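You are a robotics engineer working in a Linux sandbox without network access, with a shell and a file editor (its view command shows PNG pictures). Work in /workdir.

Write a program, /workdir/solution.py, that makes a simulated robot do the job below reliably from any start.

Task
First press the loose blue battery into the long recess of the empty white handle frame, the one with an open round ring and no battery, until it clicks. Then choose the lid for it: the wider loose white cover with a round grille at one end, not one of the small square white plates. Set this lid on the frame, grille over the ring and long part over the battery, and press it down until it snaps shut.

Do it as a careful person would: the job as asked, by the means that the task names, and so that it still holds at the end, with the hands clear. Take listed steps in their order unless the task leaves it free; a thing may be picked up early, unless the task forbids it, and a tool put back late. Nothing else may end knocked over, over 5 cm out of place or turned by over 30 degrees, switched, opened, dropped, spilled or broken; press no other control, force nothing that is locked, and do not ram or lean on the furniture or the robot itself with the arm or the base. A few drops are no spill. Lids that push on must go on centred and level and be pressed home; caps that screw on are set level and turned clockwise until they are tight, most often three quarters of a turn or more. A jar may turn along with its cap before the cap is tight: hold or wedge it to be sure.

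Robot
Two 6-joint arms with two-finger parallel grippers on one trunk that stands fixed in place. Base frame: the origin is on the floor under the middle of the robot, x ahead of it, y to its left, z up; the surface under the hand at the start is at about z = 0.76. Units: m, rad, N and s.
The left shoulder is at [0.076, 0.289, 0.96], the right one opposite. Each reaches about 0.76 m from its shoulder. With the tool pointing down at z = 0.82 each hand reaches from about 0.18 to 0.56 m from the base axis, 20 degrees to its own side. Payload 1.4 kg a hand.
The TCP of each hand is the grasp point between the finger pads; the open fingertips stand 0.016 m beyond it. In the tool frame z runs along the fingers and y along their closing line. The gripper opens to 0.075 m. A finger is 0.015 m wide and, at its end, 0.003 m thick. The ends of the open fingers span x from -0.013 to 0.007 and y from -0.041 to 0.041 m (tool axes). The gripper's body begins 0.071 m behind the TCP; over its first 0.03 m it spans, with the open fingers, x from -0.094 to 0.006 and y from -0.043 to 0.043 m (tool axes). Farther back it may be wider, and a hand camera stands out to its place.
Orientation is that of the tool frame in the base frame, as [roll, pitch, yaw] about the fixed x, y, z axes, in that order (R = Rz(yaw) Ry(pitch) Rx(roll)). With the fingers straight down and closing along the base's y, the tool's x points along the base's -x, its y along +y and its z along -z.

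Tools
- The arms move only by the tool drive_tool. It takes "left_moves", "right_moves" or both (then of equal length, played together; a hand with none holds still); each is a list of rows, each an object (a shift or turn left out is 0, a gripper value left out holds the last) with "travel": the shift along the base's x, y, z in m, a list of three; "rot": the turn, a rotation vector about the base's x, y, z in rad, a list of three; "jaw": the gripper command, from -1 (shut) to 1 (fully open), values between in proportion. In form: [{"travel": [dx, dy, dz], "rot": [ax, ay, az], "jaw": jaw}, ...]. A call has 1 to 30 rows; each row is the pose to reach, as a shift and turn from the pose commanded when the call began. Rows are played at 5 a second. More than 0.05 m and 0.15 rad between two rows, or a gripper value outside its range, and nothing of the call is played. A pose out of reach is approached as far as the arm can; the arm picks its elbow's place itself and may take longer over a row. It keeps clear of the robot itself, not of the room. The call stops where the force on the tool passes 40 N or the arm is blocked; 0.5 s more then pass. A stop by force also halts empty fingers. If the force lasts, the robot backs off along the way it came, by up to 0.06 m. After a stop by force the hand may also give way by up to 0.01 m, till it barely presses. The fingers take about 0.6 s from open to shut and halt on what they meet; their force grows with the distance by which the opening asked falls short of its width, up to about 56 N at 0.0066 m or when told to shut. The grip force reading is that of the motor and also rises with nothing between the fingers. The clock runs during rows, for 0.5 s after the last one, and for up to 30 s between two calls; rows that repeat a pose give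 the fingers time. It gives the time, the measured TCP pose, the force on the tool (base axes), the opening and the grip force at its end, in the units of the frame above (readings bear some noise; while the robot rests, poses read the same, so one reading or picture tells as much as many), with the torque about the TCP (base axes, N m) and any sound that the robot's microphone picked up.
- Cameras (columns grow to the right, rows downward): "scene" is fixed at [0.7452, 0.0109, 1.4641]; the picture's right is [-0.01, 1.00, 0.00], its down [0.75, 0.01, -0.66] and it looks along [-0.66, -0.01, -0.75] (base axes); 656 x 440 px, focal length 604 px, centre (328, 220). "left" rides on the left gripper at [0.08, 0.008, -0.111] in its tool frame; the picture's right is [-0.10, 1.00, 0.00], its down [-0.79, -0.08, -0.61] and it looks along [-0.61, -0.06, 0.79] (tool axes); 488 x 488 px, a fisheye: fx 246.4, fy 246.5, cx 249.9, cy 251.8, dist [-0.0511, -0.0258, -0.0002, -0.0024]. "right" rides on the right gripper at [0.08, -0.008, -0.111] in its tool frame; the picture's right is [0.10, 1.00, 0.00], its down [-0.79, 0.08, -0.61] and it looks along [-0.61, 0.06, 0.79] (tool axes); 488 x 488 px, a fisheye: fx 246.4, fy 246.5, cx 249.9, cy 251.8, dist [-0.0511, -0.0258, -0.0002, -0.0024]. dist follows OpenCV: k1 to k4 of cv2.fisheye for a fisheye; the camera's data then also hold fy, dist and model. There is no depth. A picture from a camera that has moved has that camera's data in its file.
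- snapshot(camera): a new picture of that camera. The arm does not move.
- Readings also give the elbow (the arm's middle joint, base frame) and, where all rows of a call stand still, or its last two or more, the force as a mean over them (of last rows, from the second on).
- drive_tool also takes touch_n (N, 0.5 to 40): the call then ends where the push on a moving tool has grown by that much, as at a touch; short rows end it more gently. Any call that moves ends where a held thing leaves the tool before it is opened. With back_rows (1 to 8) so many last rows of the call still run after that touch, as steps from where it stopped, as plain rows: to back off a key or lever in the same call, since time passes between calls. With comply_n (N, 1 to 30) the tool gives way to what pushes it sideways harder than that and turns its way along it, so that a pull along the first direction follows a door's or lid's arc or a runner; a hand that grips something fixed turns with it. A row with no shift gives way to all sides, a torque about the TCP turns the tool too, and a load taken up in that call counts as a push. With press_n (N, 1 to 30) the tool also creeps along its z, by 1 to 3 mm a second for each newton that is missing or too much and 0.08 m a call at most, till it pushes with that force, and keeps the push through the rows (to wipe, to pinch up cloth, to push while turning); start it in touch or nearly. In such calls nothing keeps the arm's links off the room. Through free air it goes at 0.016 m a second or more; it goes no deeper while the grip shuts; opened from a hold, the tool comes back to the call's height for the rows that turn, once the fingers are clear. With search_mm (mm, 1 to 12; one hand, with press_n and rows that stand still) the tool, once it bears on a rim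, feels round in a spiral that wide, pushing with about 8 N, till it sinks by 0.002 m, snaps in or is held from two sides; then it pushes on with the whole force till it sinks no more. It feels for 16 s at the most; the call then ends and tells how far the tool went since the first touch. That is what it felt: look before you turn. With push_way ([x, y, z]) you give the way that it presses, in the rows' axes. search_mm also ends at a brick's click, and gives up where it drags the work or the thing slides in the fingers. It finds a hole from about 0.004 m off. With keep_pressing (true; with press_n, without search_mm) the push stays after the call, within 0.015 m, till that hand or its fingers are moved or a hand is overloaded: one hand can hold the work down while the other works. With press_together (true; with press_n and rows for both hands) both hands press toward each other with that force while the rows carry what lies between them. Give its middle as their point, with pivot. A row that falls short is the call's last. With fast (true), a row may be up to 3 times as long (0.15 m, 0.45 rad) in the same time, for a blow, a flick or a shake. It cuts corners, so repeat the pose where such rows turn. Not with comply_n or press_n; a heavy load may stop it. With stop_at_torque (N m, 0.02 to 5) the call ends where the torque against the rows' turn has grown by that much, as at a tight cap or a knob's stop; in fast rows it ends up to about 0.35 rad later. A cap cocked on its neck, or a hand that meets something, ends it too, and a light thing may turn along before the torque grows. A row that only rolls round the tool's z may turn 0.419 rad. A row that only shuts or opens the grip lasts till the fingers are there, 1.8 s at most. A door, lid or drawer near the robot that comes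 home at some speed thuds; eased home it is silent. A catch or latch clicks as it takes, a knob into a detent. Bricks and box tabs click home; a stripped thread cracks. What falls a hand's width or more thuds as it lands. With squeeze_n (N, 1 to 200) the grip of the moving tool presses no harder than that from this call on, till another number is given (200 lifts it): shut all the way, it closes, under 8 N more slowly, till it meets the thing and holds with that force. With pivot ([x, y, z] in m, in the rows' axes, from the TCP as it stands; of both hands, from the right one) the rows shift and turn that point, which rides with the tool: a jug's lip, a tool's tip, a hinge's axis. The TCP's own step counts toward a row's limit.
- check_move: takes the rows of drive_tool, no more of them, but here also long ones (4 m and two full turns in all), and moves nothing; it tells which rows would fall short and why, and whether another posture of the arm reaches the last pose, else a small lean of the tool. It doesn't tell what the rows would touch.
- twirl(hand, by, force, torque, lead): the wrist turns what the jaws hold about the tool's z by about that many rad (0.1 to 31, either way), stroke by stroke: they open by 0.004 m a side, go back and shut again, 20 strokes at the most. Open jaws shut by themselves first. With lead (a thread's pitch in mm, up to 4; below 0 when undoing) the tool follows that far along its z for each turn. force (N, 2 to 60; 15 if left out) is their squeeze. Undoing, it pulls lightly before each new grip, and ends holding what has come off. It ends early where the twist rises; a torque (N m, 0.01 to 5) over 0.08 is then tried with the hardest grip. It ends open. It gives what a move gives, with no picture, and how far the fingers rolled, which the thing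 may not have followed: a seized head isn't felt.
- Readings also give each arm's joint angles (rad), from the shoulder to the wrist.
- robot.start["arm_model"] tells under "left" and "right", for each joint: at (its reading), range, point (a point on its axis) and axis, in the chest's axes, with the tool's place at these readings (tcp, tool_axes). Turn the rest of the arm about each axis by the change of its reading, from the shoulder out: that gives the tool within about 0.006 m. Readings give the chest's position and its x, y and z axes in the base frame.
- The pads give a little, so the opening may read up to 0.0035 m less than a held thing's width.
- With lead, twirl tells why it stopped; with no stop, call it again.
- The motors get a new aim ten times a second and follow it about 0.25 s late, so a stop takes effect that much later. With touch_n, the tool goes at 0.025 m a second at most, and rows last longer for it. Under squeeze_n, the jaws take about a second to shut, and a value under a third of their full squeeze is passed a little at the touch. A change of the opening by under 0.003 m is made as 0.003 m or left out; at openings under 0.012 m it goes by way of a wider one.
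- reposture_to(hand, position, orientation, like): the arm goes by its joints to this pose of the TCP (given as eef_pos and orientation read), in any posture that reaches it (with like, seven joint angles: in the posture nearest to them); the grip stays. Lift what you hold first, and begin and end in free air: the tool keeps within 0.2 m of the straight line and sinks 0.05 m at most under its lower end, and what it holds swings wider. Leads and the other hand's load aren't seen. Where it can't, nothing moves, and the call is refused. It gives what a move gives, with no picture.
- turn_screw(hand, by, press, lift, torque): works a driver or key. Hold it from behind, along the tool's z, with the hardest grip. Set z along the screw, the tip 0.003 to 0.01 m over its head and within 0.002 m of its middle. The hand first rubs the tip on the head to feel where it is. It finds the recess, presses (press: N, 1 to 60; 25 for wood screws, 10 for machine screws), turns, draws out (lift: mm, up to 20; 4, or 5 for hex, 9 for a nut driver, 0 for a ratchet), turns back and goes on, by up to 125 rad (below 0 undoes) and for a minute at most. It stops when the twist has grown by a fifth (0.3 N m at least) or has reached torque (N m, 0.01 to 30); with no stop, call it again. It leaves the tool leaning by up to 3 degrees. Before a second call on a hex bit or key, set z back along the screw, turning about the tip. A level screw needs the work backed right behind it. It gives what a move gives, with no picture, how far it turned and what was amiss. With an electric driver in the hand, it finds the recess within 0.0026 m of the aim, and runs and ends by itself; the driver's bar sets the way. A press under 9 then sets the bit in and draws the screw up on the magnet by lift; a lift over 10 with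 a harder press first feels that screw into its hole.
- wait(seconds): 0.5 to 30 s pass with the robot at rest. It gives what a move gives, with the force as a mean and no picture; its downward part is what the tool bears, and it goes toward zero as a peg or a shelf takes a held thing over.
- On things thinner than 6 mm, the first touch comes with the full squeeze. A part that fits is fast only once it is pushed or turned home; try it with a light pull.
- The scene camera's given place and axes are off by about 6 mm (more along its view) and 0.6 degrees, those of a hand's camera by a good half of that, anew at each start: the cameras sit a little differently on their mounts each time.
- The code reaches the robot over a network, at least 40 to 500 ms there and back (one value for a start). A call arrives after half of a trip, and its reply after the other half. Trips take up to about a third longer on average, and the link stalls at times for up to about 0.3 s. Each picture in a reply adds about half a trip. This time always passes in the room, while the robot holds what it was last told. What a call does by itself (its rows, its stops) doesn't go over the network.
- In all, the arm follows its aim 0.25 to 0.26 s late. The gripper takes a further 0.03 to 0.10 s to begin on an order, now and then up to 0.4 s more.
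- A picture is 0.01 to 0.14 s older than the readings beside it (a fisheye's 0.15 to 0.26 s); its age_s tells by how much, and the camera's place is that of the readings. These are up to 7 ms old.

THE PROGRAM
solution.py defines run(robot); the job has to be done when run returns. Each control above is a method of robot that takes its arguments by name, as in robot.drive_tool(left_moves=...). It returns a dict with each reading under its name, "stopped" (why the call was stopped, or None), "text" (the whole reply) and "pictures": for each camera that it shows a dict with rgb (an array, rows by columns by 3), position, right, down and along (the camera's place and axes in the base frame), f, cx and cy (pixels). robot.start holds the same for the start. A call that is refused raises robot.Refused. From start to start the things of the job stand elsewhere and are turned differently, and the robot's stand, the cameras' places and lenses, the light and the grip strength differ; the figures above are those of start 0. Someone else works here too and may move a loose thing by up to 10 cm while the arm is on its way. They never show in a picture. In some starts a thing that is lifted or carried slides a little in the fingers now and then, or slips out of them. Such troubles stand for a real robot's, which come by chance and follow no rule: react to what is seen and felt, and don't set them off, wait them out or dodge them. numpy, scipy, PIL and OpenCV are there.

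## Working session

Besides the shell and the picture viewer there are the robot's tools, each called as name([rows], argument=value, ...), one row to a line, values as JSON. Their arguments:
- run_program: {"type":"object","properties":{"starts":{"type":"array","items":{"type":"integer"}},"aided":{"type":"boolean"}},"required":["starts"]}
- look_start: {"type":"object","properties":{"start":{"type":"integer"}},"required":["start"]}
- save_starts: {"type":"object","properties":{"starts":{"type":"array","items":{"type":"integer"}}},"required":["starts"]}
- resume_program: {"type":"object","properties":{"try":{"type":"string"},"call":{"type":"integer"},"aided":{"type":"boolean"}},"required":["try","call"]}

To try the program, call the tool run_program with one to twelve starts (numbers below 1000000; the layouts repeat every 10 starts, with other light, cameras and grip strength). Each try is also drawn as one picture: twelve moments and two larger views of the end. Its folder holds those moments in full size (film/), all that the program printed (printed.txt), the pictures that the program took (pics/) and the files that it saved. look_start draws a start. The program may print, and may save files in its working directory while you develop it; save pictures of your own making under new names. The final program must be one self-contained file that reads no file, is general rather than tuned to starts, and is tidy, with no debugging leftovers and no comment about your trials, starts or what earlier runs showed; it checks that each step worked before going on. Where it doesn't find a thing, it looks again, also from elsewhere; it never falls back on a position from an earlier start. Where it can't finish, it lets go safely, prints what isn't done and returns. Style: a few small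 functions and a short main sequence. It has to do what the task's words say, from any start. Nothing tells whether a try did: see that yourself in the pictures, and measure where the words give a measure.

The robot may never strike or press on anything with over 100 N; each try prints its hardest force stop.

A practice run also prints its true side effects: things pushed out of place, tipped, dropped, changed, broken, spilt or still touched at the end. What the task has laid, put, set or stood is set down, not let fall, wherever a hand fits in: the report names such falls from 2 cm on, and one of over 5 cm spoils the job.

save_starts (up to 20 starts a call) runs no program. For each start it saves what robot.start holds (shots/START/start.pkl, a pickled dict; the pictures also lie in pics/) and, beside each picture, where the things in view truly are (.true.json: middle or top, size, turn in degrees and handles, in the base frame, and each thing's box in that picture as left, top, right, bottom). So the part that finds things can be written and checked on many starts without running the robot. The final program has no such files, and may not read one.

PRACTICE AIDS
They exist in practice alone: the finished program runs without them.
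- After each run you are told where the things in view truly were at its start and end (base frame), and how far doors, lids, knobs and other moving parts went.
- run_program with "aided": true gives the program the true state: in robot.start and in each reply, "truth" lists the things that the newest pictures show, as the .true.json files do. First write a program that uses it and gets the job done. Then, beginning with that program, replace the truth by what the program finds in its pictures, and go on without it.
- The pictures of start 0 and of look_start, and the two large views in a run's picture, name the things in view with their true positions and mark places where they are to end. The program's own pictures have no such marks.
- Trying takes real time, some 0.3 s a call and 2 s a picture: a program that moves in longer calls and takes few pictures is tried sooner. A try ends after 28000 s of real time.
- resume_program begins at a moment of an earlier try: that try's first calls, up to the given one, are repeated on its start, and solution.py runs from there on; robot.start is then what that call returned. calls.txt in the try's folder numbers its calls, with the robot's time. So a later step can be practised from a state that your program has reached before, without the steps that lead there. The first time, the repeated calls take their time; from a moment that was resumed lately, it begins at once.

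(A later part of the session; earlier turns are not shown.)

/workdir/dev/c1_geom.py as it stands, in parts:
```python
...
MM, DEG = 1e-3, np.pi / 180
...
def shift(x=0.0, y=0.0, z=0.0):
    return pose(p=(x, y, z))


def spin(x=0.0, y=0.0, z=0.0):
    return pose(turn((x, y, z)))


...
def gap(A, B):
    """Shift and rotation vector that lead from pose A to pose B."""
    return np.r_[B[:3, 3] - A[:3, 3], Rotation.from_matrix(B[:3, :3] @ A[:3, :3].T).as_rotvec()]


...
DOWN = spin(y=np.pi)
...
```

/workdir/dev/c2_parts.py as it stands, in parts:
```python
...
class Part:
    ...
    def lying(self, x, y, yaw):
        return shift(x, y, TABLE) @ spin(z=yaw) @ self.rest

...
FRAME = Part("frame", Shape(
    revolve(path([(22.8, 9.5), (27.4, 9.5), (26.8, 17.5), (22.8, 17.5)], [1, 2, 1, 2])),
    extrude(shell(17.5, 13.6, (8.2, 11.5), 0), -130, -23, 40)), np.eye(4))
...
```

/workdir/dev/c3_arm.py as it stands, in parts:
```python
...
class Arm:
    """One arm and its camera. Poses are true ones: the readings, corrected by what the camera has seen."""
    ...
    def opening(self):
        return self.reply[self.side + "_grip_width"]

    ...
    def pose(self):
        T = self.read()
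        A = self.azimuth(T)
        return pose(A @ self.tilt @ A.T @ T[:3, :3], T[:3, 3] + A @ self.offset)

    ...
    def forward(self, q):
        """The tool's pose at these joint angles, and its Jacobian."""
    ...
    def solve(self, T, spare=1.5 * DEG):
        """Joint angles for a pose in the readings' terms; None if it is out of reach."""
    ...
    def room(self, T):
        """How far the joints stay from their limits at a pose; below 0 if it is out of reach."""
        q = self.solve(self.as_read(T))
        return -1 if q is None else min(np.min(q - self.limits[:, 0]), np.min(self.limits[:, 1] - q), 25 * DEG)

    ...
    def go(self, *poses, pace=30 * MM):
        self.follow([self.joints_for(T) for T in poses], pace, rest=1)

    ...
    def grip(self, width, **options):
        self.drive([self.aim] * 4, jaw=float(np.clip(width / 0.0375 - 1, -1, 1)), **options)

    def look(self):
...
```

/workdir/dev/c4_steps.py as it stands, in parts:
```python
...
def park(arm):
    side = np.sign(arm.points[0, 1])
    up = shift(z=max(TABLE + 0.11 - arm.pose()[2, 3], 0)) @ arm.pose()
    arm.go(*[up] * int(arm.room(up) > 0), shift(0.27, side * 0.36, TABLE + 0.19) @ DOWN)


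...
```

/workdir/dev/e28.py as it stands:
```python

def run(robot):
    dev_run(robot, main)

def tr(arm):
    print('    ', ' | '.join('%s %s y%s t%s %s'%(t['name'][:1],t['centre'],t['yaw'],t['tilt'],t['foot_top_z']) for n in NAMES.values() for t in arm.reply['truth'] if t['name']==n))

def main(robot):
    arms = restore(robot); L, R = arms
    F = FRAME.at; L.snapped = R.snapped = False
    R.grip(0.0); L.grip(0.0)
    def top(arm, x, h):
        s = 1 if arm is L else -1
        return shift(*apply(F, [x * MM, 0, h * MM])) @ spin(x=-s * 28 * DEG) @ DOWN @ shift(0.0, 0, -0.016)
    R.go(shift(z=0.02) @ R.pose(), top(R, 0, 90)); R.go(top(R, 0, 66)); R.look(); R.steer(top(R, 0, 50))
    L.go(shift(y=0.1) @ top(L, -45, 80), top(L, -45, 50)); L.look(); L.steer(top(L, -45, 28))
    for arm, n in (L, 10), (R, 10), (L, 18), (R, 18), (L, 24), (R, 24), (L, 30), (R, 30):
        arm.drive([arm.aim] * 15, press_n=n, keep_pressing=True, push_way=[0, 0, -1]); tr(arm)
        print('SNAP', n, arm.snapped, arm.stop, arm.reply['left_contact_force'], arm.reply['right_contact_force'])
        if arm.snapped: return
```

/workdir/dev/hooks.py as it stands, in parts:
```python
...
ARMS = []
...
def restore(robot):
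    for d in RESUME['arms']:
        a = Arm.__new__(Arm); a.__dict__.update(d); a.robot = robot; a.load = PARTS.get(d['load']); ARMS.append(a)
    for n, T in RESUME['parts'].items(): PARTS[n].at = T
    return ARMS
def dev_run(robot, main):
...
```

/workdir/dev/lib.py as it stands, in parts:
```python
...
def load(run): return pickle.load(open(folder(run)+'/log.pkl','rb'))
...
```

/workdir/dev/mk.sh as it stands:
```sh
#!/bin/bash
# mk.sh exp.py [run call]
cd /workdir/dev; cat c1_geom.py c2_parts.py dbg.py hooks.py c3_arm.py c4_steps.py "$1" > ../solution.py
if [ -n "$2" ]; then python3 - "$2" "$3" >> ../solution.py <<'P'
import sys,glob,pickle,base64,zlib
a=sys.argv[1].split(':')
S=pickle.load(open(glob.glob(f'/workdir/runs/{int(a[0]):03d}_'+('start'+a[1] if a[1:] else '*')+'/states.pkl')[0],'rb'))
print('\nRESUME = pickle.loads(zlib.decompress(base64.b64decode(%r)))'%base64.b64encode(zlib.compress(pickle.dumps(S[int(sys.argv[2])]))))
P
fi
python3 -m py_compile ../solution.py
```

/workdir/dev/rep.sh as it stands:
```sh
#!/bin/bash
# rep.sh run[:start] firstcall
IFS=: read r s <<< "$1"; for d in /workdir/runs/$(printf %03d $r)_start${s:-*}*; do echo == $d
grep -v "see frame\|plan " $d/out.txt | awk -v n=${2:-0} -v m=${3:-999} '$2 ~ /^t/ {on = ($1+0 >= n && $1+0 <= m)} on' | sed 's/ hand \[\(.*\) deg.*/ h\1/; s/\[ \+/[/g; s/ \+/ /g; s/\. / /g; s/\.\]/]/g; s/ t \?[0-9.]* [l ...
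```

```bash
cd /workdir; cut -c1-240 runs/041_start13/out.txt
```

```text
 93 t123.5 r p[315.  13. 857.] off[-1. -2. -5.] F[ 1.  0. -1.] w0.0   F[323.   5.] 179 r[-50.5   0.   24. ] y0 t0 z-1
 94 t124.9 l p[272. 360. 948.] off[ 2.  0. -2.] F[ 0.  0. -0.] w0.0   F[323.   5.] 179 r[-50.5   0.   24. ] y0 t0 z-1
 95 t128.9 r p[321.   9. 859.] off[-0. -1. -5.] F[ 4.  3. -0.] w0.0   F[323.   5.] 179 r[-50.5   0.   24. ] y0 t0 z-1
 96 t129.9 r p[323.  11. 845.] off[2. 1. 5.] F[-1.  0.  2.] w0.0   F[323.   5.] 179 r[-50.5   0.   24. ] y0 t0 z-1
 98 t132.2 r p[320.  11. 832.] off[ 1.  3. 13.] F[-1. -1.  5.] w0.0   F[323.   5.] 179 r[-50.5   0.   24. ] y0 t0 z0
 99 t135.8 l p[363.  24. 825.] off[-3.  1.  1.] F[-4.  1.  1.] w0.0   F[323.   5.] 179 r[-50.5  -1.   24. ] y0 t0 z0
101 t138.5 l p[363.  24. 800.] off[-0. -0.  4.] F[-0.  1.  1.] w0.0   F[323.   5.] 179 r[-50.5  -1.   24. ] y0 t0 z0
102 t142.1 l p[363.  23. 796.] off[ 0. -1. -0.] F[-2.  5. 11.] w0.0 {'press_n': 10, 'keep_pressing': True, 'push_way': [0, 0, -1]} ['left_still pressing with: 10'] F[323.   6.] 178 r[-50.5   0.   24. ] y0 t1 z-1
     h [0.374, 0.004, 0.77] y88.0 t0 [0.76, 0.781] | r [0.373, 0.004, 0.784] y88.0 t1 [0.759, 0.808]
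SNAP 10 False None [-2.5, 5.0, 11.2] [-2.7, -3.1, 6.0]
103 t145.7 r p[320.  12. 830.] off[ 1.  4. 11.] F[-2. -5. 12.] w0.0 {'press_n': 10, 'keep_pressing': True, 'push_way': [0, 0, -1]} ['left_still pressing with: 10', 'right_still pressing with: F[323.   5.] 178 r[-50.5   0.   24. ] y-1 t1 z-1
     h [0.374, 0.003, 0.77] y88.0 t0 [0.76, 0.781] | r [0.373, 0.003, 0.784] y87.0 t1 [0.759, 0.808]
SNAP 10 False None [-2.4, 6.3, 12.3] [-1.6, -5.1, 11.8]
104 t149.2 l p[364.  23. 794.] off[ 0. -0. -2.] F[-2. 10. 20.] w0.0 {'press_n': 18, 'keep_pressing': True, 'push_way': [0, 0, -1]} ['left_still pressing with: 18', 'right_still pressing with: F[323.   6.] 177 r[-50.6   1.1  23. ] y0 t1 z-1
     h [0.374, 0.003, 0.77] y87.0 t0 [0.76, 0.781] | r [0.373, 0.002, 0.783] y87.0 t1 [0.759, 0.808]
SNAP 18 False None [-1.5, 9.6, 20.0] [-2.0, -5.6, 12.6]
105 t152.8 r p[321.  11. 829.] off[ 1. -1. -1.] F[-1. -8. 19.] w0.0 {'press_n': 18, 'keep_pressing': True, 'push_way': [0, 0, -1]} ['left_still pressing with: 18', 'right_still pressing with: F[323.   6.] 176 r[-50.5   0.1  23. ] y0 t1 z-1
     h [0.374, 0.002, 0.77] y86.0 t0 [0.76, 0.781] | r [0.373, 0.002, 0.783] y86.0 t1 [0.759, 0.808]
SNAP 18 False None [-2.5, 10.2, 19.7] [-1.0, -7.9, 18.9]
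106 t156.4 l p[365.  22. 792.] off[ 1. -1. -2.] F[-5. 13. 25.] w0.0 {'press_n': 24, 'keep_pressing': True, 'push_way': [0, 0, -1]} ['left_still pressing with: 24', 'right_still pressing with: F[324.   5.] 176 r[-50.5   0.1  23. ] y-1 t1 z-1
     h [0.375, 0.001, 0.77] y86.0 t0 [0.76, 0.781] | r [0.374, 0.001, 0.783] y85.0 t1 [0.759, 0.808]
SNAP 24 False None [-5.0, 13.3, 25.0] [-1.2, -10.0, 19.8]
107 t160.0 r p[321.  11. 827.] off[ 1. -0. -1.] F[ -2. -14.  25.] w0.0 {'press_n': 24, 'keep_pressing': True, 'push_way': [0, 0, -1]} ['left_still pressing with: 24', 'right_still pressing with: F[324.   5.] 175 r[-50.6   1.1  23. ] y-1 t1 
     h [0.375, 0.001, 0.77] y85.0 t0 [0.76, 0.781] | r [0.374, 0.0, 0.783] y84.0 t1 [0.758, 0.808]
SNAP 24 False None [-4.6, 14.1, 25.1] [-2.5, -14.3, 25.1]
108 t163.6 l p[366.  21. 791.] off[ 1. -1. -1.] F[-4. 17. 30.] w0.0 {'press_n': 30, 'keep_pressing': True, 'push_way': [0, 0, -1]} ['left_still pressing with: 30', 'right_still pressing with: F[324.   5.] 174 r[-50.6   1.1  23. ] y-1 t1 z-2
     h [0.375, 0.0, 0.77] y84.0 t0 [0.76, 0.781] | r [0.374, -0.001, 0.783] y83.0 t1 [0.758, 0.808]
SNAP 30 False None [-3.5, 17.3, 29.9] [-2.3, -12.9, 26.0]
109 t167.2 r p[323.  16. 826.] off[ 1.  5. -1.] F[ -3. -17.  30.] w0.0 {'press_n': 30, 'keep_pressing': True, 'push_way': [0, 0, -1]} ['left_still pressing with: 30', 'right_still pressing with: F[324.   5.] 173 r[-50.5   0.1  23. ] y-1 t1 
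     h [0.375, -0.001, 0.77] y83.0 t0 [0.76, 0.781] | r [0.374, -0.001, 0.783] y82.0 t1 [0.758, 0.808]
SNAP 30 False None [-2.4, 17.2, 29.4] [-2.9, -16.6, 29.7]
```

```bash
cd /workdir; python3 - <<'P'
import cv2,numpy as np
A=[cv2.imread(f'runs/040_start13/a{k}.png').astype(np.float32) for k in (1,8,9)]
def reg(a,b,box):
    x0,y0,x1,y1=box
    a=cv2.GaussianBlur(a.mean(-1),(0,0),0.8); b=cv2.GaussianBlur(b.mean(-1),(0,0),0.8)
    W=np.float32([[1,0,x0],[0,1,y0]])
    cc,W=cv2.findTransformECC(a[y0:y1,x0:x1],b,W,cv2.MOTION_TRANSLATION,(3,100,1e-5),None,1)
    return (W[:,2]-[x0,y0]).round(2)
for n,box in dict(prong_top=(295,135,325,160),prong_tip=(216,135,232,152),drum_corner=(285,185,345,210),drum_front=(255,55,300,85),frame_shoulder=(218,175,245,192),ring_front=(238,60,258,85)).items():
    print(n,reg(A[0],A[1],box),reg(A[1],A[2],box))
ims=[cv2.resize(i[50:260,210:370].astype(np.uint8),None,fx=5,fy=5,interpolation=cv2.INTER_CUBIC) for i in A[1:]]
cv2.imwrite('pics/m1.png',np.hstack(ims))
P
NOB=1 dev/rep.sh 31 92 130 | cut -c1-130
```

```text
prong_top [-0.86 -0.22] [1.68 0.14]
prong_tip [-1.79  0.19] [ 2.61 -0.56]
drum_corner [0.29 0.08] [ 0.12 -0.05]
drum_front [-0.9  0.2] [2.72 0.39]
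frame_shoulder [0.07 0.02] [1.73 0.01]
ring_front [-0.03  0.33] [4.44 2.07]
== /workdir/runs/031_start13

 93 off[-1 1 4] F[-0 1 1] w74.5 F[323 5] 179 r[-50.5 0 24 ] y0 t0 z-1
lid l0.70 #0 [-0.3 -0.6 5.3 | 1.2 1.6 -0.5]
 95 off[1 3 5] F[-0 1 2] w74.5 F[323 5] 179 r[-50.5 0 24 ] y0 t0 z-1
 96 off[0 2 5] F[-3 -2 2] w62.6 F[324 5] 179 r[-50.5 0 24 ] y0 t0 z-1
 97 off[-0 2 5] F[-2 -1 0] w58.7 F[326 5] 179 r[-49.5 0 24 ] y1 t0 z0
 98 off[-2 -1 -6] F[1 1 -2] w58.7 F[326 5] 179 r[-49.5 0 26 ] y1 t0 z2
 99 off[-3 -3 -7] F[1 2 -2] w58.7 F[326 5] 179 r[-48.5 0.1 29 ] y1 t0 z5
100 off[-3 -2 -7] F[2 2 -2] w58.7 F[325 5] 179 r[-49.5 1 31 ] y1 t0 z7
101 off[-2 -4 -8] F[-1 -1 -2] w58.7 F[325 5] 179 r[-48.5 2.1 34 ] y1 t0 z9
102 off[0 -1 1] F[-1 -2 -1] w58.7 F[325 5] 179 r[-49.5 1 35 ] y1 t0 z10
103 off[0 -2 -6] F[2 1 -1] w58.7 F[325 5] 179 r[-50.5 0 38 ] y1 t0 z13
104 off[-0 -3 -9] F[2 2 -2] w58.7 F[325 5] 179 r[-49.5 0 39 ] y1 t0 z14
105 off[-1 -1 -1] F[2 2 1] w58.7 F[325 5] 179 r[-49.5 0 38 ] y1 t1 z13
106 off[2 2 5] F[0 -0 2] w58.7 F[325 5] 179 r[-49.5 0 35 ] y1 t0 z11
107 off[0 1 2] F[1 0 0] w58.7 F[325 5] 179 r[-49.5 0 33 ] y1 t0 z9
108 off[1 1 3] F[1 1 1] w58.7 F[325 5] 179 r[-49.5 0 32 ] y1 t0 z8
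109 off[1 1 3] F[-2 -2 2] w58.7 F[324 5] 179 r[-49.5 1 28 ] y1 t0 z3
110 off[1 -1 3] F[-1 -3 0] w58.7 F[324 5] 179 r[-49.5 1 28 ] y1 t0 z3
111 off[1 -0 5] F[0 -1 1] w58.7 F[324 4] 180 r[-50.5 -1 27 ] y0 t0 z3
112 off[1 0 1] F[3 3 1] w58.7 F[324 5] 179 r[-50.5 0 24 ] y1 t0 z0
113 off[1 1 7] F[-0 1 3] w58.7 F[324 5] 179 r[-50.5 0 24 ] y1 t0 z0
114 off[1 1 12] F[2 2 7] w58.7 F[324 5] 179 r[-50.5 0 24 ] y1 t0 z0
115 off[1 0 18] F[1 2 9] w58.7 F[324 5] 179 r[-50.5 0 24 ] y1 t0 z0
116 off[2 0 23] F[1 1 11] w58.7 F[325 5] 179 r[-49.5 0 24 ] y1 t0 z0
117 off[1 0 29] F[2 3 13] w58.7 F[325 5] 179 r[-49.5 0 24 ] y1 t0 z0
118 off[1 0 35] F[0 -0 15] w58.7 F[325 5] 179 r[-49.5 0 24 ] y1 t0 z0
SNAP False
```

View /workdir/pics/m1.png

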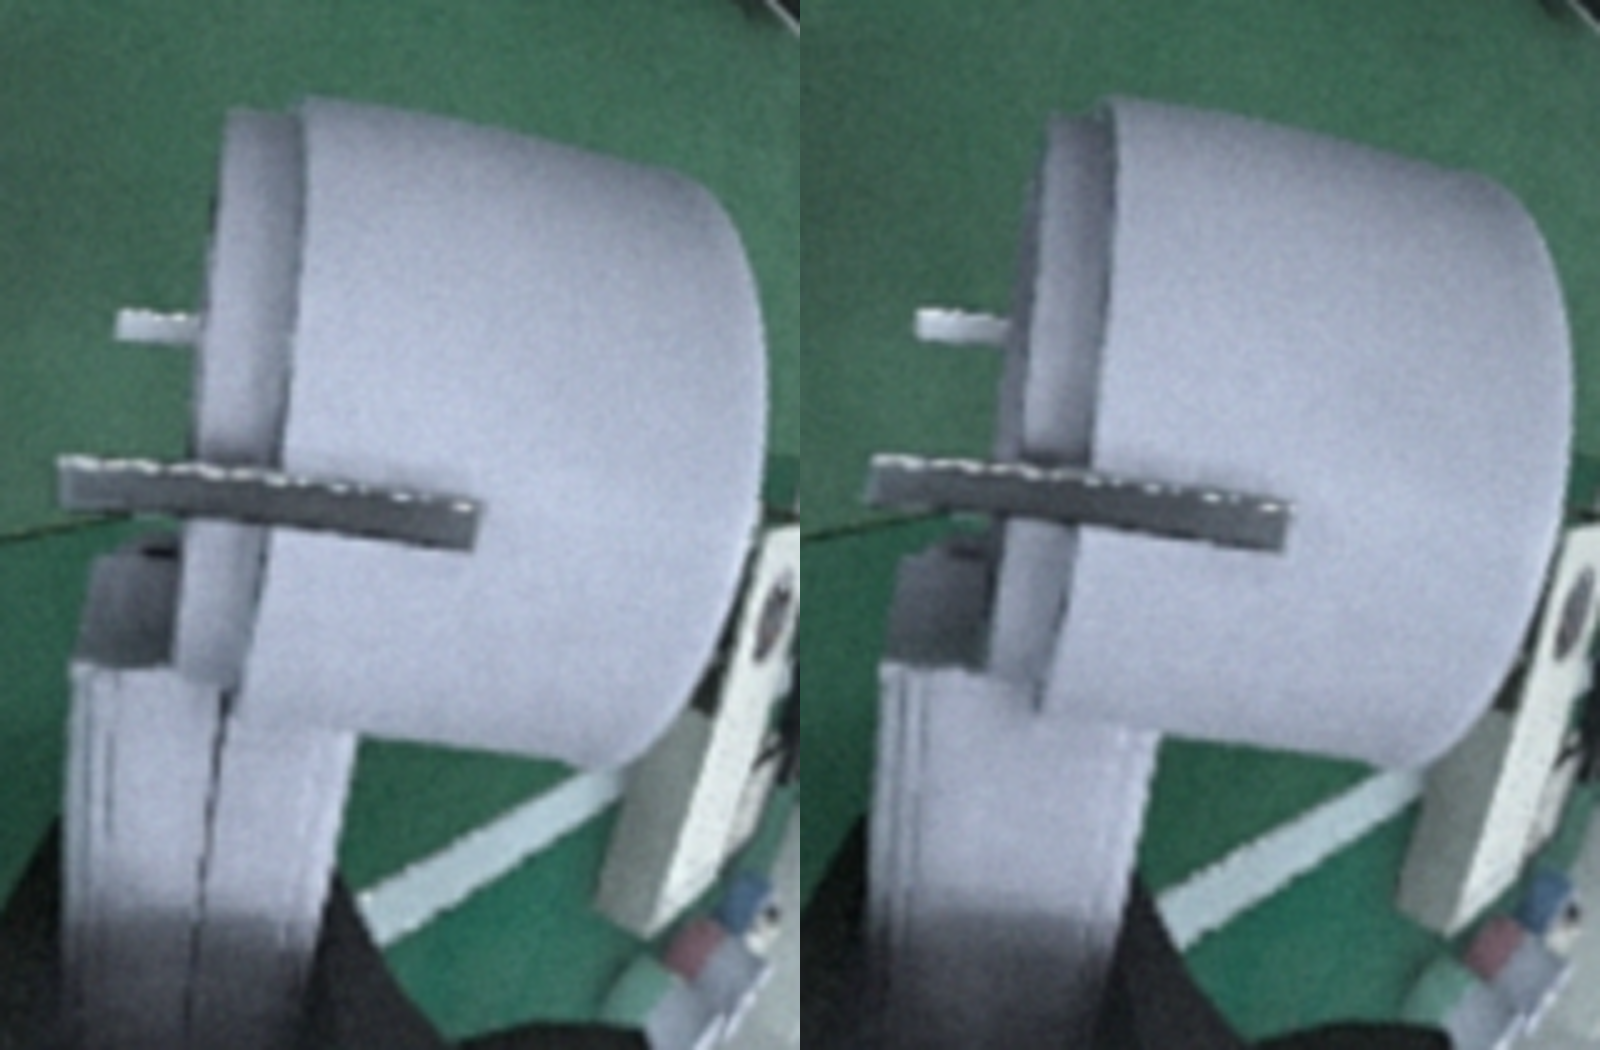

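```bash
cd /workdir; sed -e 's/R.go(shift(z=0.02) @ R.pose(), top(R, 0, 90)); R.go(top(R, 0, 66)); R.look(); R.steer(top(R, 0, 50))/R.go(shift(z=0.02) @ R.pose(), top(R, -78, 80)); R.go(top(R, -78, 42)); R.look(); R.steer(top(R, -78, 28))/; s/L, -45/L, -115/g' dev/e28.py > dev/e29.py; bash dev/mk.sh e29.py 21:13 92
```

```text
(no output)
```

resume_program(try="021_start13", call=92, aided=true)

```text
start 13: the program ran to its end; ended at 168 s after 18 calls; force stops 0; side effects: shell is still touched; picture: runs/042_start13/film.png
truly, at the start (base frame, m): handle frame middle [0.369, 0.003, 0.771], turned 90.0 degrees; rear shell middle [0.387, -0.2, 0.779], turned 90.0 degrees; battery cell middle [0.335, 0.17, 0.769], turned 90.0 degrees; screw tray middle [0.619, 0.028, 0.773], turned 94.0 degrees; screw tray middle [0.638, 0.115, 0.773], turned 96.0 degrees; driver bit middle [0.623, 0.315, 0.778], turned to 0.0 degrees (shut 0.0, open 360.0); vane wheel middle [0.438, 0.47, 0.783], turned to 0.0 degrees (shut 0.0, open 360.0); fan rotor middle [0.588, -0.422, 0.793], turned to 0.0 degrees (shut 0.0, open 360.0); motor housing middle [0.588, -0.422, 0.773], turned -135.0 degrees
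truly, at the end (base frame, m): handle frame middle [0.38, 0.002, 0.77], turned 83.0 degrees; rear shell middle [0.379, 0.002, 0.784], turned 83.0 degrees; fan button middle [0.368, 0.021, 0.768], slid to -0.0 (shut 0.0, open 0.001); screw tray middle [0.638, 0.115, 0.773], turned 96.0 degrees; fan rotor middle [0.745, -0.123, 0.793], turned to 0.0 degrees (shut 0.0, open 360.0); motor housing middle [0.745, -0.123, 0.773], turned 142.0 degrees; driver bit middle [0.623, 0.315, 0.778], turned to 0.0 degrees (shut 0.0, open 360.0); driver lever middle [0.719, 0.347, 0.802], turned to -0.0 degrees (shut 0.0, open 7.0); electric screwdriver middle [0.728, 0.35, 0.778], turned 109.0 degrees
truly, parts that move: driver bit turns from 0 (shut) to 360 (open) degrees: 0 at the start, 0 to 0 on the way, 0 at the end; vane wheel turns from 0 (shut) to 360 (open) degrees: 0 at the start, 0 to 0 on the way, 0 at the end; fan rotor turns from 0 (shut) to 360 (open) degrees: 0 at the start, 0 to 0 on the way, 0 at the end; fan button slides from 0 (shut) to 1 (open) mm: -0 at the start, -0 to -0 on the way, -0 at the end; driver lever turns from 0 (shut) to 7 (open) degrees: -0 at the start, -0 to -0 on the way, -0 at the end
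SNAP 10 False None [-4.0, 5.0, 10.6] [-3.0, -2.1, 3.8]
SNAP 10 False None [-6.8, 6.7, 13.8] [-2.5, -5.1, 11.7]
SNAP 18 False None [-5.7, 9.3, 18.7] [-2.0, -6.2, 12.8]
SNAP 18 False None [-4.9, 9.6, 19.6] [-5.1, -9.5, 18.7]
SNAP 24 False None [-5.6, 12.0, 22.9] [-4.1, -9.4, 20.1]
SNAP 24 False None [-5.1, 11.7, 24.0] [-5.0, -12.3, 25.3]
SNAP 30 False None [-6.3, 15.7, 29.8] [-3.6, -12.7, 24.4]
SNAP 30 False None [-6.1, 15.6, 30.3] [-4.6, -14.9, 29.1]
```

```bash
cd /workdir; cut -c1-130 runs/042_start13/out.txt | grep -v "^ *[0-9]* t"
```

```text
     h [0.374, 0.004, 0.77] y88.0 t0 [0.76, 0.781] | r [0.373, 0.004, 0.784] y88.0 t1 [0.758, 0.809]
SNAP 10 False None [-4.0, 5.0, 10.6] [-3.0, -2.1, 3.8]
     h [0.375, 0.004, 0.77] y88.0 t0 [0.76, 0.781] | r [0.374, 0.003, 0.784] y87.0 t1 [0.758, 0.809]
SNAP 10 False None [-6.8, 6.7, 13.8] [-2.5, -5.1, 11.7]
     h [0.376, 0.003, 0.77] y87.0 t0 [0.759, 0.781] | r [0.375, 0.003, 0.783] y86.0 t1 [0.758, 0.809]
SNAP 18 False None [-5.7, 9.3, 18.7] [-2.0, -6.2, 12.8]
     h [0.376, 0.003, 0.77] y86.0 t0 [0.759, 0.781] | r [0.375, 0.003, 0.783] y86.0 t1 [0.758, 0.809]
SNAP 18 False None [-4.9, 9.6, 19.6] [-5.1, -9.5, 18.7]
     h [0.377, 0.003, 0.77] y85.0 t0 [0.759, 0.781] | r [0.376, 0.003, 0.783] y85.0 t1 [0.758, 0.809]
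SNAP 24 False None [-5.6, 12.0, 22.9] [-4.1, -9.4, 20.1]
     h [0.378, 0.003, 0.77] y85.0 t0 [0.759, 0.781] | r [0.377, 0.003, 0.783] y84.0 t1 [0.758, 0.809]
SNAP 24 False None [-5.1, 11.7, 24.0] [-5.0, -12.3, 25.3]
     h [0.379, 0.002, 0.77] y84.0 t0 [0.759, 0.781] | r [0.378, 0.002, 0.783] y83.0 t1 [0.758, 0.809]
SNAP 30 False None [-6.3, 15.7, 29.8] [-3.6, -12.7, 24.4]
     h [0.38, 0.002, 0.77] y83.0 t1 [0.759, 0.782] | r [0.379, 0.002, 0.784] y83.0 t2 [0.757, 0.81]
SNAP 30 False None [-6.1, 15.6, 30.3] [-4.6, -14.9, 29.1]
```

```bash
cd /workdir; sed -e 's/R, -78/R, -42/g; s/L, -115/L, -68/g' dev/e29.py > dev/e30.py; sed -i 's/(L, 24), (R, 24), (L, 30), (R, 30):/(L, 24), (R, 24), (L, 30), (R, 30), (L, 30), (R, 30):/' dev/e30.py; bash dev/mk.sh e30.py 21:13 92
```

```text
(no output)
```

resume_program(try="021_start13", call=92, aided=true)

```text
start 13: the program ran to its end; ended at 175 s after 20 calls; force stops 0; side effects: shell is still touched; picture: runs/043_start13/film.png
truly, at the start (base frame, m): handle frame middle [0.369, 0.003, 0.771], turned 90.0 degrees; rear shell middle [0.387, -0.2, 0.779], turned 90.0 degrees; battery cell middle [0.335, 0.17, 0.769], turned 90.0 degrees; screw tray middle [0.619, 0.028, 0.773], turned 94.0 degrees; screw tray middle [0.638, 0.115, 0.773], turned 96.0 degrees; driver bit middle [0.623, 0.315, 0.778], turned to 0.0 degrees (shut 0.0, open 360.0); vane wheel middle [0.438, 0.47, 0.783], turned to 0.0 degrees (shut 0.0, open 360.0); fan rotor middle [0.588, -0.422, 0.793], turned to 0.0 degrees (shut 0.0, open 360.0); motor housing middle [0.588, -0.422, 0.773], turned -135.0 degrees
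truly, at the end (base frame, m): handle frame middle [0.378, 0.0, 0.77], turned 84.0 degrees; rear shell middle [0.378, 0.0, 0.783], turned 84.0 degrees; screw tray middle [0.638, 0.115, 0.773], turned 96.0 degrees; driver bit middle [0.623, 0.315, 0.778], turned to 0.0 degrees (shut 0.0, open 360.0); motor housing middle [0.745, -0.123, 0.773], turned 142.0 degrees
truly, parts that move: driver bit turns from 0 (shut) to 360 (open) degrees: 0 at the start, 0 to 0 on the way, 0 at the end; vane wheel turns from 0 (shut) to 360 (open) degrees: 0 at the start, 0 to 0 on the way, 0 at the end; fan rotor turns from 0 (shut) to 360 (open) degrees: 0 at the start, 0 to 0 on the way, 0 at the end
SNAP 10 False None [-2.4, 4.5, 10.8] [-2.0, -2.2, 5.4]
SNAP 10 False None [-2.8, 6.2, 12.4] [-2.1, -5.2, 11.9]
SNAP 18 False None [-3.6, 9.5, 19.6] [-2.5, -5.9, 12.7]
SNAP 18 False None [-4.0, 8.9, 19.3] [-3.8, -9.3, 19.3]
SNAP 24 False None [-5.1, 12.4, 25.0] [-3.2, -11.2, 19.5]
SNAP 24 False None [-4.6, 12.7, 24.1] [-4.8, -15.1, 25.1]
SNAP 30 False None [-5.0, 16.9, 29.7] [-4.5, -15.0, 25.4]
SNAP 30 False None [-5.7, 16.5, 29.6] [-4.0, -16.5, 29.5]
SNAP 30 False None [-5.5, 17.8, 30.7] [-3.9, -15.9, 30.6]
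SNAP 30 False None [-4.8, 17.6, 31.0] [-4.2, -16.3, 30.2]
```

```bash
cd /workdir; cut -c1-130 runs/043_start13/out.txt | grep -v "^SNAP"
```

```text
 93 t123.7 r p[314.  14. 856.] off[-2. -2. -6.] F[ 1.  1. -1.] w0.0   F[323.   5.] 179 r[-50.5   0.   24. ] y0 t0 z-1
 94 t125.1 l p[272. 360. 948.] off[ 2.  0. -2.] F[ 0.  0. -0.] w0.0   F[323.   5.] 179 r[-50.5   0.   24. ] y0 t0 z-1
 95 t129.1 r p[362.   7. 849.] off[-1. -1. -6.] F[ 2.  2. -0.] w0.0   F[323.   5.] 179 r[-50.5   0.   24. ] y0 t0 z-1
 96 t130.3 r p[363.   8. 820.] off[1. 0. 3.] F[0. 1. 1.] w0.0   F[323.   5.] 179 r[-50.5   0.   24. ] y0 t0 z-1
 98 t132.4 r p[361.   8. 809.] off[ 0.  2. 13.] F[-2. -2.  5.] w0.0   F[323.   5.] 179 r[-50.5  -1.   24. ] y0 t1 z-1
 99 t136.2 l p[388.  23. 825.] off[-1.  1.  1.] F[-6.  3.  1.] w0.0   F[323.   6.] 179 r[-50.5   0.   24. ] y0 t1 z-1
101 t138.7 l p[388.  23. 801.] off[ 2. -1.  5.] F[-1. -0.  2.] w0.0   F[323.   6.] 179 r[-50.5   0.   24. ] y0 t1 z-1
102 t142.3 l p[389.  21. 796.] off[ 3. -3.  1.] F[-2.  4. 11.] w0.0 {'press_n': 10, 'keep_pressing': True, 'push_way': [0, 0, -1]}
     h [0.375, 0.004, 0.77] y89.0 t0 [0.76, 0.781] | r [0.373, 0.003, 0.784] y89.0 t1 [0.759, 0.808]
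103 t145.9 r p[361.   9. 807.] off[ 1.  3. 10.] F[-2. -5. 12.] w0.0 {'press_n': 10, 'keep_pressing': True, 'push_way': [0, 0, -1]}
     h [0.375, 0.003, 0.77] y89.0 t0 [0.76, 0.781] | r [0.374, 0.003, 0.783] y88.0 t1 [0.759, 0.808]
104 t149.4 l p[389.  20. 794.] off[ 1. -1. -2.] F[-4. 10. 20.] w0.0 {'press_n': 18, 'keep_pressing': True, 'push_way': [0, 0, -1]}
     h [0.375, 0.003, 0.77] y88.0 t0 [0.76, 0.781] | r [0.374, 0.002, 0.783] y88.0 t1 [0.758, 0.808]
105 t153.0 r p[362.   8. 806.] off[ 1. -1. -2.] F[-4. -9. 19.] w0.0 {'press_n': 18, 'keep_pressing': True, 'push_way': [0, 0, -1]}
     h [0.375, 0.003, 0.77] y88.0 t0 [0.76, 0.781] | r [0.374, 0.002, 0.783] y88.0 t1 [0.758, 0.808]
106 t156.6 l p[390.  19. 793.] off[ 1. -1. -2.] F[-5. 12. 25.] w0.0 {'press_n': 24, 'keep_pressing': True, 'push_way': [0, 0, -1]}
     h [0.376, 0.002, 0.77] y87.0 t0 [0.76, 0.781] | r [0.375, 0.002, 0.783] y87.0 t1 [0.758, 0.808]
107 t160.2 r p[363.   7. 804.] off[ 1. -1. -1.] F[ -5. -15.  25.] w0.0 {'press_n': 24, 'keep_pressing': True, 'push_way': [0, 0, -
     h [0.376, 0.002, 0.77] y87.0 t0 [0.76, 0.781] | r [0.375, 0.001, 0.783] y87.0 t1 [0.758, 0.808]
108 t163.8 l p[391.  18. 791.] off[ 1. -1. -1.] F[-5. 17. 30.] w0.0 {'press_n': 30, 'keep_pressing': True, 'push_way': [0, 0, -1]}
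     h [0.377, 0.001, 0.77] y86.0 t0 [0.76, 0.781] | r [0.376, 0.001, 0.783] y86.0 t1 [0.758, 0.808]
109 t167.3 r p[365.  11. 803.] off[ 2.  4. -1.] F[ -4. -16.  30.] w0.0 {'press_n': 30, 'keep_pressing': True, 'push_way': [0, 0, -
     h [0.377, 0.001, 0.77] y86.0 t0 [0.759, 0.781] | r [0.376, 0.0, 0.783] y85.0 t1 [0.758, 0.808]
110 t171.2 l p[393.  17. 791.] off[ 2. -1. -1.] F[-6. 18. 31.] w0.0 {'press_n': 30, 'keep_pressing': True, 'push_way': [0, 0, -1]}
     h [0.378, 0.0, 0.77] y85.0 t0 [0.759, 0.781] | r [0.377, 0.0, 0.783] y85.0 t1 [0.758, 0.808]
111 t174.7 r p[366.  11. 803.] off[ 2.  0. -0.] F[ -4. -16.  30.] w0.0 {'press_n': 30, 'keep_pressing': True, 'push_way': [0, 0, -
     h [0.378, 0.0, 0.77] y84.0 t0 [0.759, 0.781] | r [0.378, 0.0, 0.783] y84.0 t1 [0.758, 0.808]
```

```bash
cd /workdir; python3 - <<'P'
import glob,pickle,collections
M=collections.defaultdict(lambda:[0,0])
for f in glob.glob('runs/*/log.pkl'):
    try: L=pickle.load(open(f,'rb'))
    except Exception: continue
    s=f.split('start')[1].split('/')[0]
    for l in L:
        if isinstance(l,dict) and 'reply' in l:
            for i,k in enumerate(('left','right')): M[s][i]=max(M[s][i],l['reply'][k+'_finger_force'])
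print(dict(M))
P
cat > dev/e31.py <<'P'

def run(robot):
    dev_run(robot, main)

def main(robot):
    arms = restore(robot); L, R = arms
    L.snapped = R.snapped = False
    hold = shift(-0.115, 0, 0.019) @ spin(z=np.pi) @ DOWN
    G = L.pose() @ inv(hold)
    pinch = shift(X * MM, 0, 0.014) @ spin(x=-90 * DEG) @ spin(z=np.pi) @ DOWN @ shift(z=-V * MM)
    R.go(G @ pinch @ shift(z=-0.03)); R.go(G @ pinch)
    R.grip(0.0, squeeze_n=8)
    L.grip(0.05)
    for k, f in enumerate((8, 14, 18, 22, 26, 30, 36, 42, 48, 200)):
        R.grip(0.0, squeeze_n=f)
        if k == 0: cv2.imwrite('a0.png', R.look().rgb[..., ::-1].astype(np.uint8))
        if R.snapped or L.snapped: break
        last = R.reply['right_finger_force']
    cv2.imwrite('a1.png', R.look().rgb[..., ::-1].astype(np.uint8))
    print('Force', X, V, last, R.reply['right_finger_force'], R.opening(), R.snapped, L.snapped)
P
(cat dev/e31.py; echo "X, V = -55, 11") > dev/x.py; bash dev/mk.sh x.py 37:13 106
```

```text
{'13': [51.7, 51.7], '14': [50.9, 50.7], '17': [38.2, 0.1], '10': [43.3, 56.6], '4': [50.6, 0.2], '3': [51.1, 0.1]}
```

resume_program(try="037_start13", call=106)

```text
start 13: the program ran to its end; ended at 168 s after 15 calls; force stops 0; side effects: frame tipped; frame was pushed out of place; frame is still touched; shell is still touched; picture: runs/044_start13/film.png
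truly, at the start (base frame, m): handle frame middle [0.369, 0.003, 0.771], turned 90.0 degrees; rear shell middle [0.387, -0.2, 0.779], turned 90.0 degrees; battery cell middle [0.335, 0.17, 0.769], turned 90.0 degrees; screw tray middle [0.619, 0.028, 0.773], turned 94.0 degrees; screw tray middle [0.638, 0.115, 0.773], turned 96.0 degrees; driver bit middle [0.623, 0.315, 0.778], turned to 0.0 degrees (shut 0.0, open 360.0); vane wheel middle [0.438, 0.47, 0.783], turned to 0.0 degrees (shut 0.0, open 360.0); fan rotor middle [0.588, -0.422, 0.793], turned to 0.0 degrees (shut 0.0, open 360.0); motor housing middle [0.588, -0.422, 0.773], turned -135.0 degrees
truly, at the end (base frame, m): handle frame middle [0.372, 0.003, 0.861], turned 96.0 degrees; rear shell middle [0.371, 0.012, 0.87], turned 96.0 degrees; screw tray middle [0.619, 0.028, 0.773], turned 94.0 degrees; screw tray middle [0.638, 0.115, 0.773], turned 96.0 degrees; fan rotor middle [0.745, -0.123, 0.793], turned to 0.0 degrees (shut 0.0, open 360.0); motor housing middle [0.745, -0.123, 0.773], turned 142.0 degrees
truly, parts that move: driver bit turns from 0 (shut) to 360 (open) degrees: 0 at the start, 0 to 0 on the way, 0 at the end; vane wheel turns from 0 (shut) to 360 (open) degrees: 0 at the start, 0 to 0 on the way, 0 at the end; fan rotor turns from 0 (shut) to 360 (open) degrees: 0 at the start, 0 to 0 on the way, 0 at the end; driver lever turns from 0 (shut) to 7 (open) degrees: -0 at the start, -0 to -0 on the way, -0 at the end
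Force -55 11 29.9 38.2 0.0248 True False
```

```bash
cd /workdir; (cat dev/e31.py; echo "X, V = -40, 6") > dev/x.py; bash dev/mk.sh x.py 37:13 106
```

```text
(no output)
```

resume_program(try="037_start13", call=106)

```text
start 13: the program ran to its end; ended at 165 s after 13 calls; force stops 0; side effects: frame tipped; frame was pushed out of place; frame is still touched; shell is still touched; picture: runs/045_start13/film.png
truly, at the start (base frame, m): handle frame middle [0.369, 0.003, 0.771], turned 90.0 degrees; rear shell middle [0.387, -0.2, 0.779], turned 90.0 degrees; battery cell middle [0.335, 0.17, 0.769], turned 90.0 degrees; screw tray middle [0.619, 0.028, 0.773], turned 94.0 degrees; screw tray middle [0.638, 0.115, 0.773], turned 96.0 degrees; driver bit middle [0.623, 0.315, 0.778], turned to 0.0 degrees (shut 0.0, open 360.0); vane wheel middle [0.438, 0.47, 0.783], turned to 0.0 degrees (shut 0.0, open 360.0); fan rotor middle [0.588, -0.422, 0.793], turned to 0.0 degrees (shut 0.0, open 360.0); motor housing middle [0.588, -0.422, 0.773], turned -135.0 degrees
truly, at the end (base frame, m): handle frame middle [0.372, 0.002, 0.861], turned 97.0 degrees; rear shell middle [0.371, 0.011, 0.87], turned 97.0 degrees; screw tray middle [0.619, 0.028, 0.773], turned 94.0 degrees; screw tray middle [0.638, 0.115, 0.773], turned 96.0 degrees; fan rotor middle [0.745, -0.123, 0.793], turned to 0.0 degrees (shut 0.0, open 360.0); motor housing middle [0.745, -0.123, 0.773], turned 142.0 degrees; driver bit middle [0.623, 0.315, 0.778], turned to 0.0 degrees (shut 0.0, open 360.0); driver lever middle [0.719, 0.347, 0.802], turned to -0.0 degrees (shut 0.0, open 7.0)
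truly, parts that move: driver bit turns from 0 (shut) to 360 (open) degrees: 0 at the start, 0 to 0 on the way, 0 at the end; vane wheel turns from 0 (shut) to 360 (open) degrees: 0 at the start, 0 to 0 on the way, 0 at the end; fan rotor turns from 0 (shut) to 360 (open) degrees: 0 at the start, 0 to 0 on the way, 0 at the end; driver lever turns from 0 (shut) to 7 (open) degrees: -0 at the start, -0 to -0 on the way, -0 at the end
Force -40 6 25.2 29.2 0.0252 True False
```

```bash
cd /workdir; (cat dev/e31.py; echo "X, V = -72, 6") > dev/x.py; bash dev/mk.sh x.py 37:13 106
```

```text
(no output)
```

resume_program(try="037_start13", call=106)

```text
start 13: the program ran to its end; ended at 169 s after 16 calls; force stops 0; side effects: frame tipped; frame was pushed out of place; frame is still touched; shell is still touched; picture: runs/046_start13/film.png
truly, at the start (base frame, m): handle frame middle [0.369, 0.003, 0.771], turned 90.0 degrees; rear shell middle [0.387, -0.2, 0.779], turned 90.0 degrees; battery cell middle [0.335, 0.17, 0.769], turned 90.0 degrees; screw tray middle [0.619, 0.028, 0.773], turned 94.0 degrees; screw tray middle [0.638, 0.115, 0.773], turned 96.0 degrees; driver bit middle [0.623, 0.315, 0.778], turned to 0.0 degrees (shut 0.0, open 360.0); vane wheel middle [0.438, 0.47, 0.783], turned to 0.0 degrees (shut 0.0, open 360.0); fan rotor middle [0.588, -0.422, 0.793], turned to 0.0 degrees (shut 0.0, open 360.0); motor housing middle [0.588, -0.422, 0.773], turned -135.0 degrees
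truly, at the end (base frame, m): handle frame middle [0.373, 0.004, 0.863], turned 96.0 degrees; rear shell middle [0.371, 0.013, 0.872], turned 96.0 degrees; screw tray middle [0.619, 0.028, 0.773], turned 94.0 degrees; screw tray middle [0.638, 0.115, 0.773], turned 96.0 degrees; fan rotor middle [0.745, -0.123, 0.793], turned to 0.0 degrees (shut 0.0, open 360.0); motor housing middle [0.745, -0.123, 0.773], turned 142.0 degrees; driver bit middle [0.623, 0.315, 0.778], turned to 0.0 degrees (shut 0.0, open 360.0); driver lever middle [0.719, 0.347, 0.802], turned to -0.0 degrees (shut 0.0, open 7.0); electric screwdriver middle [0.728, 0.35, 0.778], turned 109.0 degrees
truly, parts that move: driver bit turns from 0 (shut) to 360 (open) degrees: 0 at the start, 0 to 0 on the way, 0 at the end; vane wheel turns from 0 (shut) to 360 (open) degrees: 0 at the start, 0 to 0 on the way, 0 at the end; fan rotor turns from 0 (shut) to 360 (open) degrees: 0 at the start, 0 to 0 on the way, 0 at the end; driver lever turns from 0 (shut) to 7 (open) degrees: -0 at the start, -0 to -0 on the way, -0 at the end
Force -72 6 40.1 51.3 0.0245 True False
```

```bash
cd /workdir; cat > dev/e32.py <<'P'

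def run(robot):
    dev_run(robot, main)

LAY = [(.338,-.043,-13),(.275,.013,40),(.217,-.07,99),(.369,.003,180),(.255,.049,173),(.332,.045,77),(.339,-.023,70),(.261,-.029,-75),(.363,.073,154),(.328,-.012,117)]
def lowest(arm, T):
    """mm below T that the hand can be commanded"""
    q0 = arm.solve(arm.aim, -3 * DEG); q = arm.solve(shift(z=0.05) @ T)
    if q is None or arm.solve(T) is None: return 'x'
    aims = [arm.forward(q0 + (q - q0) * s)[0] for s in (0.33, 0.66)] + [shift(z=z * MM) @ T for z in (50, 40, 30, 20, 10, 0, -10, -20, -30, -40)]
    r = arm.robot.check_move(**{arm.side + '_moves': [dict(travel=g[:3].tolist(), rot=g[3:].tolist()) for g in (gap(arm.aim, A) for A in aims)]})
    import re
    m = re.findall(r'row[s]? (\d+)', r['text'])
    if 'fall short' in r['text'] and not getattr(lowest, 'shown', 0) > 2:
        lowest.shown = getattr(lowest, 'shown', 0) + 1; print('  TEXT', r['text'], list(r))
    return '%d:%s' % (arm.room(T) / DEG, m[0] if 'fall short' in r['text'] and m else 'ok')

def main(robot):
    arms = ARMS; arms += [Arm(robot, 'left'), Arm(robot, 'right')]
    for a in arms: park(a)
    for i, (x, y, h) in enumerate(LAY):
        F = FRAME.lying(x, y, h * DEG) @ shift(0.0515)
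        for a in arms:
            print(' ', i, a.side[0], 'bat', [lowest(a, F @ shift(-0.087, 0, 0.032) @ spin(z=w * DEG) @ DOWN) for w in (0, 180)],
                  'lid', [lowest(a, F @ shift(0, 0, 0.048) @ spin(z=w * DEG) @ DOWN) for w in (-90, 90, 0, 180)],
                  'tail', [lowest(a, F @ shift(-0.112, 0, 0.02) @ spin(z=w * DEG) @ DOWN) for w in (0, 180)])
P
bash dev/mk.sh e32.py
```

```text
(no output)
```

run_program(starts=[2], aided=true)

```text
start 2: the program ran to its end; ended at 41 s after 104 calls; force stops 0; side effects: none; picture: runs/047_start2/film.png
truly, at the start (base frame, m): handle frame middle [0.217, -0.07, 0.771], turned 9.0 degrees; battery cell middle [0.335, 0.22, 0.769], turned 90.0 degrees; rear shell middle [0.387, -0.15, 0.779], turned 90.0 degrees; screw tray middle [0.619, 0.078, 0.773], turned 94.0 degrees; screw tray middle [0.638, 0.165, 0.773], turned 96.0 degrees
truly, at the end (base frame, m): handle frame middle [0.217, -0.07, 0.771], turned 9.0 degrees; battery cell middle [0.335, 0.22, 0.769], turned 90.0 degrees; vane wheel middle [0.438, 0.52, 0.783], turned to 0.0 degrees (shut 0.0, open 360.0); rear shell middle [0.387, -0.15, 0.779], turned 90.0 degrees; motor lead middle [0.555, -0.342, 0.775]; fan rotor middle [0.588, -0.372, 0.793], turned to 0.0 degrees (shut 0.0, open 360.0); air speed tester middle [0.497, 0.558, 0.778], turned 90.0 degrees; motor housing middle [0.588, -0.372, 0.773], turned -135.0 degrees; driver bit middle [0.623, 0.365, 0.778], turned to 0.0 degrees (shut 0.0, open 360.0); cell charger plug middle [0.438, 0.71, 0.83], turned 90.0 degrees; cooling plate middle [0.669, -0.401, 0.762], turned 82.0 degrees; screw tray middle [0.638, 0.165, 0.773], turned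 96.0 degrees
truly, parts that move: vane wheel turns from 0 (shut) to 360 (open) degrees: 0 at the start, 0 to 0 on the way, 0 at the end; fan rotor turns from 0 (shut) to 360 (open) degrees: 0 at the start, 0 to 0 on the way, 0 at the end; driver bit turns from 0 (shut) to 360 (open) degrees: 0 at the start, 0 to 0 on the way, 0 at the end
```

```bash
cd /workdir; cut -c1-420 runs/047_start2/out.txt | tr -d "'"
```

```text
  1 t  3.0 l p[271. 360. 951.] off[1. 0. 1.] F[2. 1. 1.] w74.9   F[209. -19.] 99 
  2 t  6.2 r p[ 270. -361.  953.] off[-0. -1.  3.] F[-1.  0.  1.] w74.9   F[209. -19.] 99 
  0 l bat [25:ok, x] lid [17:ok, x, x, x] tail [25:ok, x]
  0 r bat [25:ok, 4:ok] lid [x, 25:ok, 25:ok, x] tail [25:ok, 8:ok]
  TEXT left hand would fall short: row 6, 7, 8, 9, 10, 11, 12 (row 6: the arm would meet the robots body; short by 0.005 m and 0.0 rad; no clear posture reaches the last pose from here; it does with the tool turned by [-0.332, 0.401, 0.0] rad about the base axes) [stopped, text, left hand would fall short, truth, pictures]
  TEXT left hand would fall short: row 11, 12 (row 11: the arm would meet the robots body; short by 0.004 m and 0.0 rad; no clear posture reaches the last pose from here; it does with the tool turned by [-0.175, 0.192, 0.0] rad about the base axes) [stopped, text, left hand would fall short, truth, pictures]
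  TEXT left hand would fall short: row 3, 4, 5, 6, 7, 8, 9, 10, 11, 12 (row 3: the arm would meet the robots body; short by 0.004 m and 0.017 rad; no clear posture reaches the last pose from here) [stopped, text, left hand would fall short, truth, pictures]
  1 l bat [25:ok, 25:6] lid [25:ok, x, 25:ok, 25:ok] tail [22:11, 25:3]
  1 r bat [25:ok, x] lid [20:ok, 25:ok, 25:ok, x] tail [25:11, x]
  2 l bat [x, 25:7] lid [25:ok, 19:6, x, 25:5] tail [x, 24:6]
  2 r bat [25:5, x] lid [25:ok, x, 25:4, x] tail [25:5, x]
  3 l bat [x, 25:ok] lid [x, 25:ok, x, 25:ok] tail [x, 22:ok]
  3 r bat [x, 25:ok] lid [25:ok, x, x, 25:ok] tail [x, 21:ok]
  4 l bat [x, 25:ok] lid [x, 25:3, x, 25:ok] tail [x, 25:ok]
  4 r bat [6:ok, 25:ok] lid [25:3, x, 19:5, 25:ok] tail [3:ok, 25:ok]
  5 l bat [x, 25:ok] lid [25:ok, x, 12:ok, 25:ok] tail [x, 25:ok]
  5 r bat [25:ok, x] lid [19:ok, 10:ok, x, x] tail [25:ok, x]
  6 l bat [x, 25:ok] lid [25:ok, x, 11:ok, 25:ok] tail [x, 25:ok]
  6 r bat [25:ok, x] lid [25:ok, 11:ok, 25:ok, x] tail [25:ok, x]
  7 l bat [25:ok, x] lid [19:ok, 25:ok, 25:ok, x] tail [25:ok, x]
  7 r bat [x, 25:ok] lid [x, 25:ok, 4:ok, 25:ok] tail [x, 25:6]
  8 l bat [x, 25:ok] lid [23:ok, 25:ok, x, 25:ok] tail [x, 25:ok]
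  8 r bat [15:ok, 22:ok] lid [x, x, 25:ok, 25:ok] tail [13:ok, 20:ok]
  9 l bat [x, 25:ok] lid [25:ok, 19:ok, x, 25:ok] tail [x, 20:ok]
  9 r bat [25:ok, 19:ok] lid [25:ok, x, 25:ok, 6:ok] tail [25:ok, 23:ok]
```

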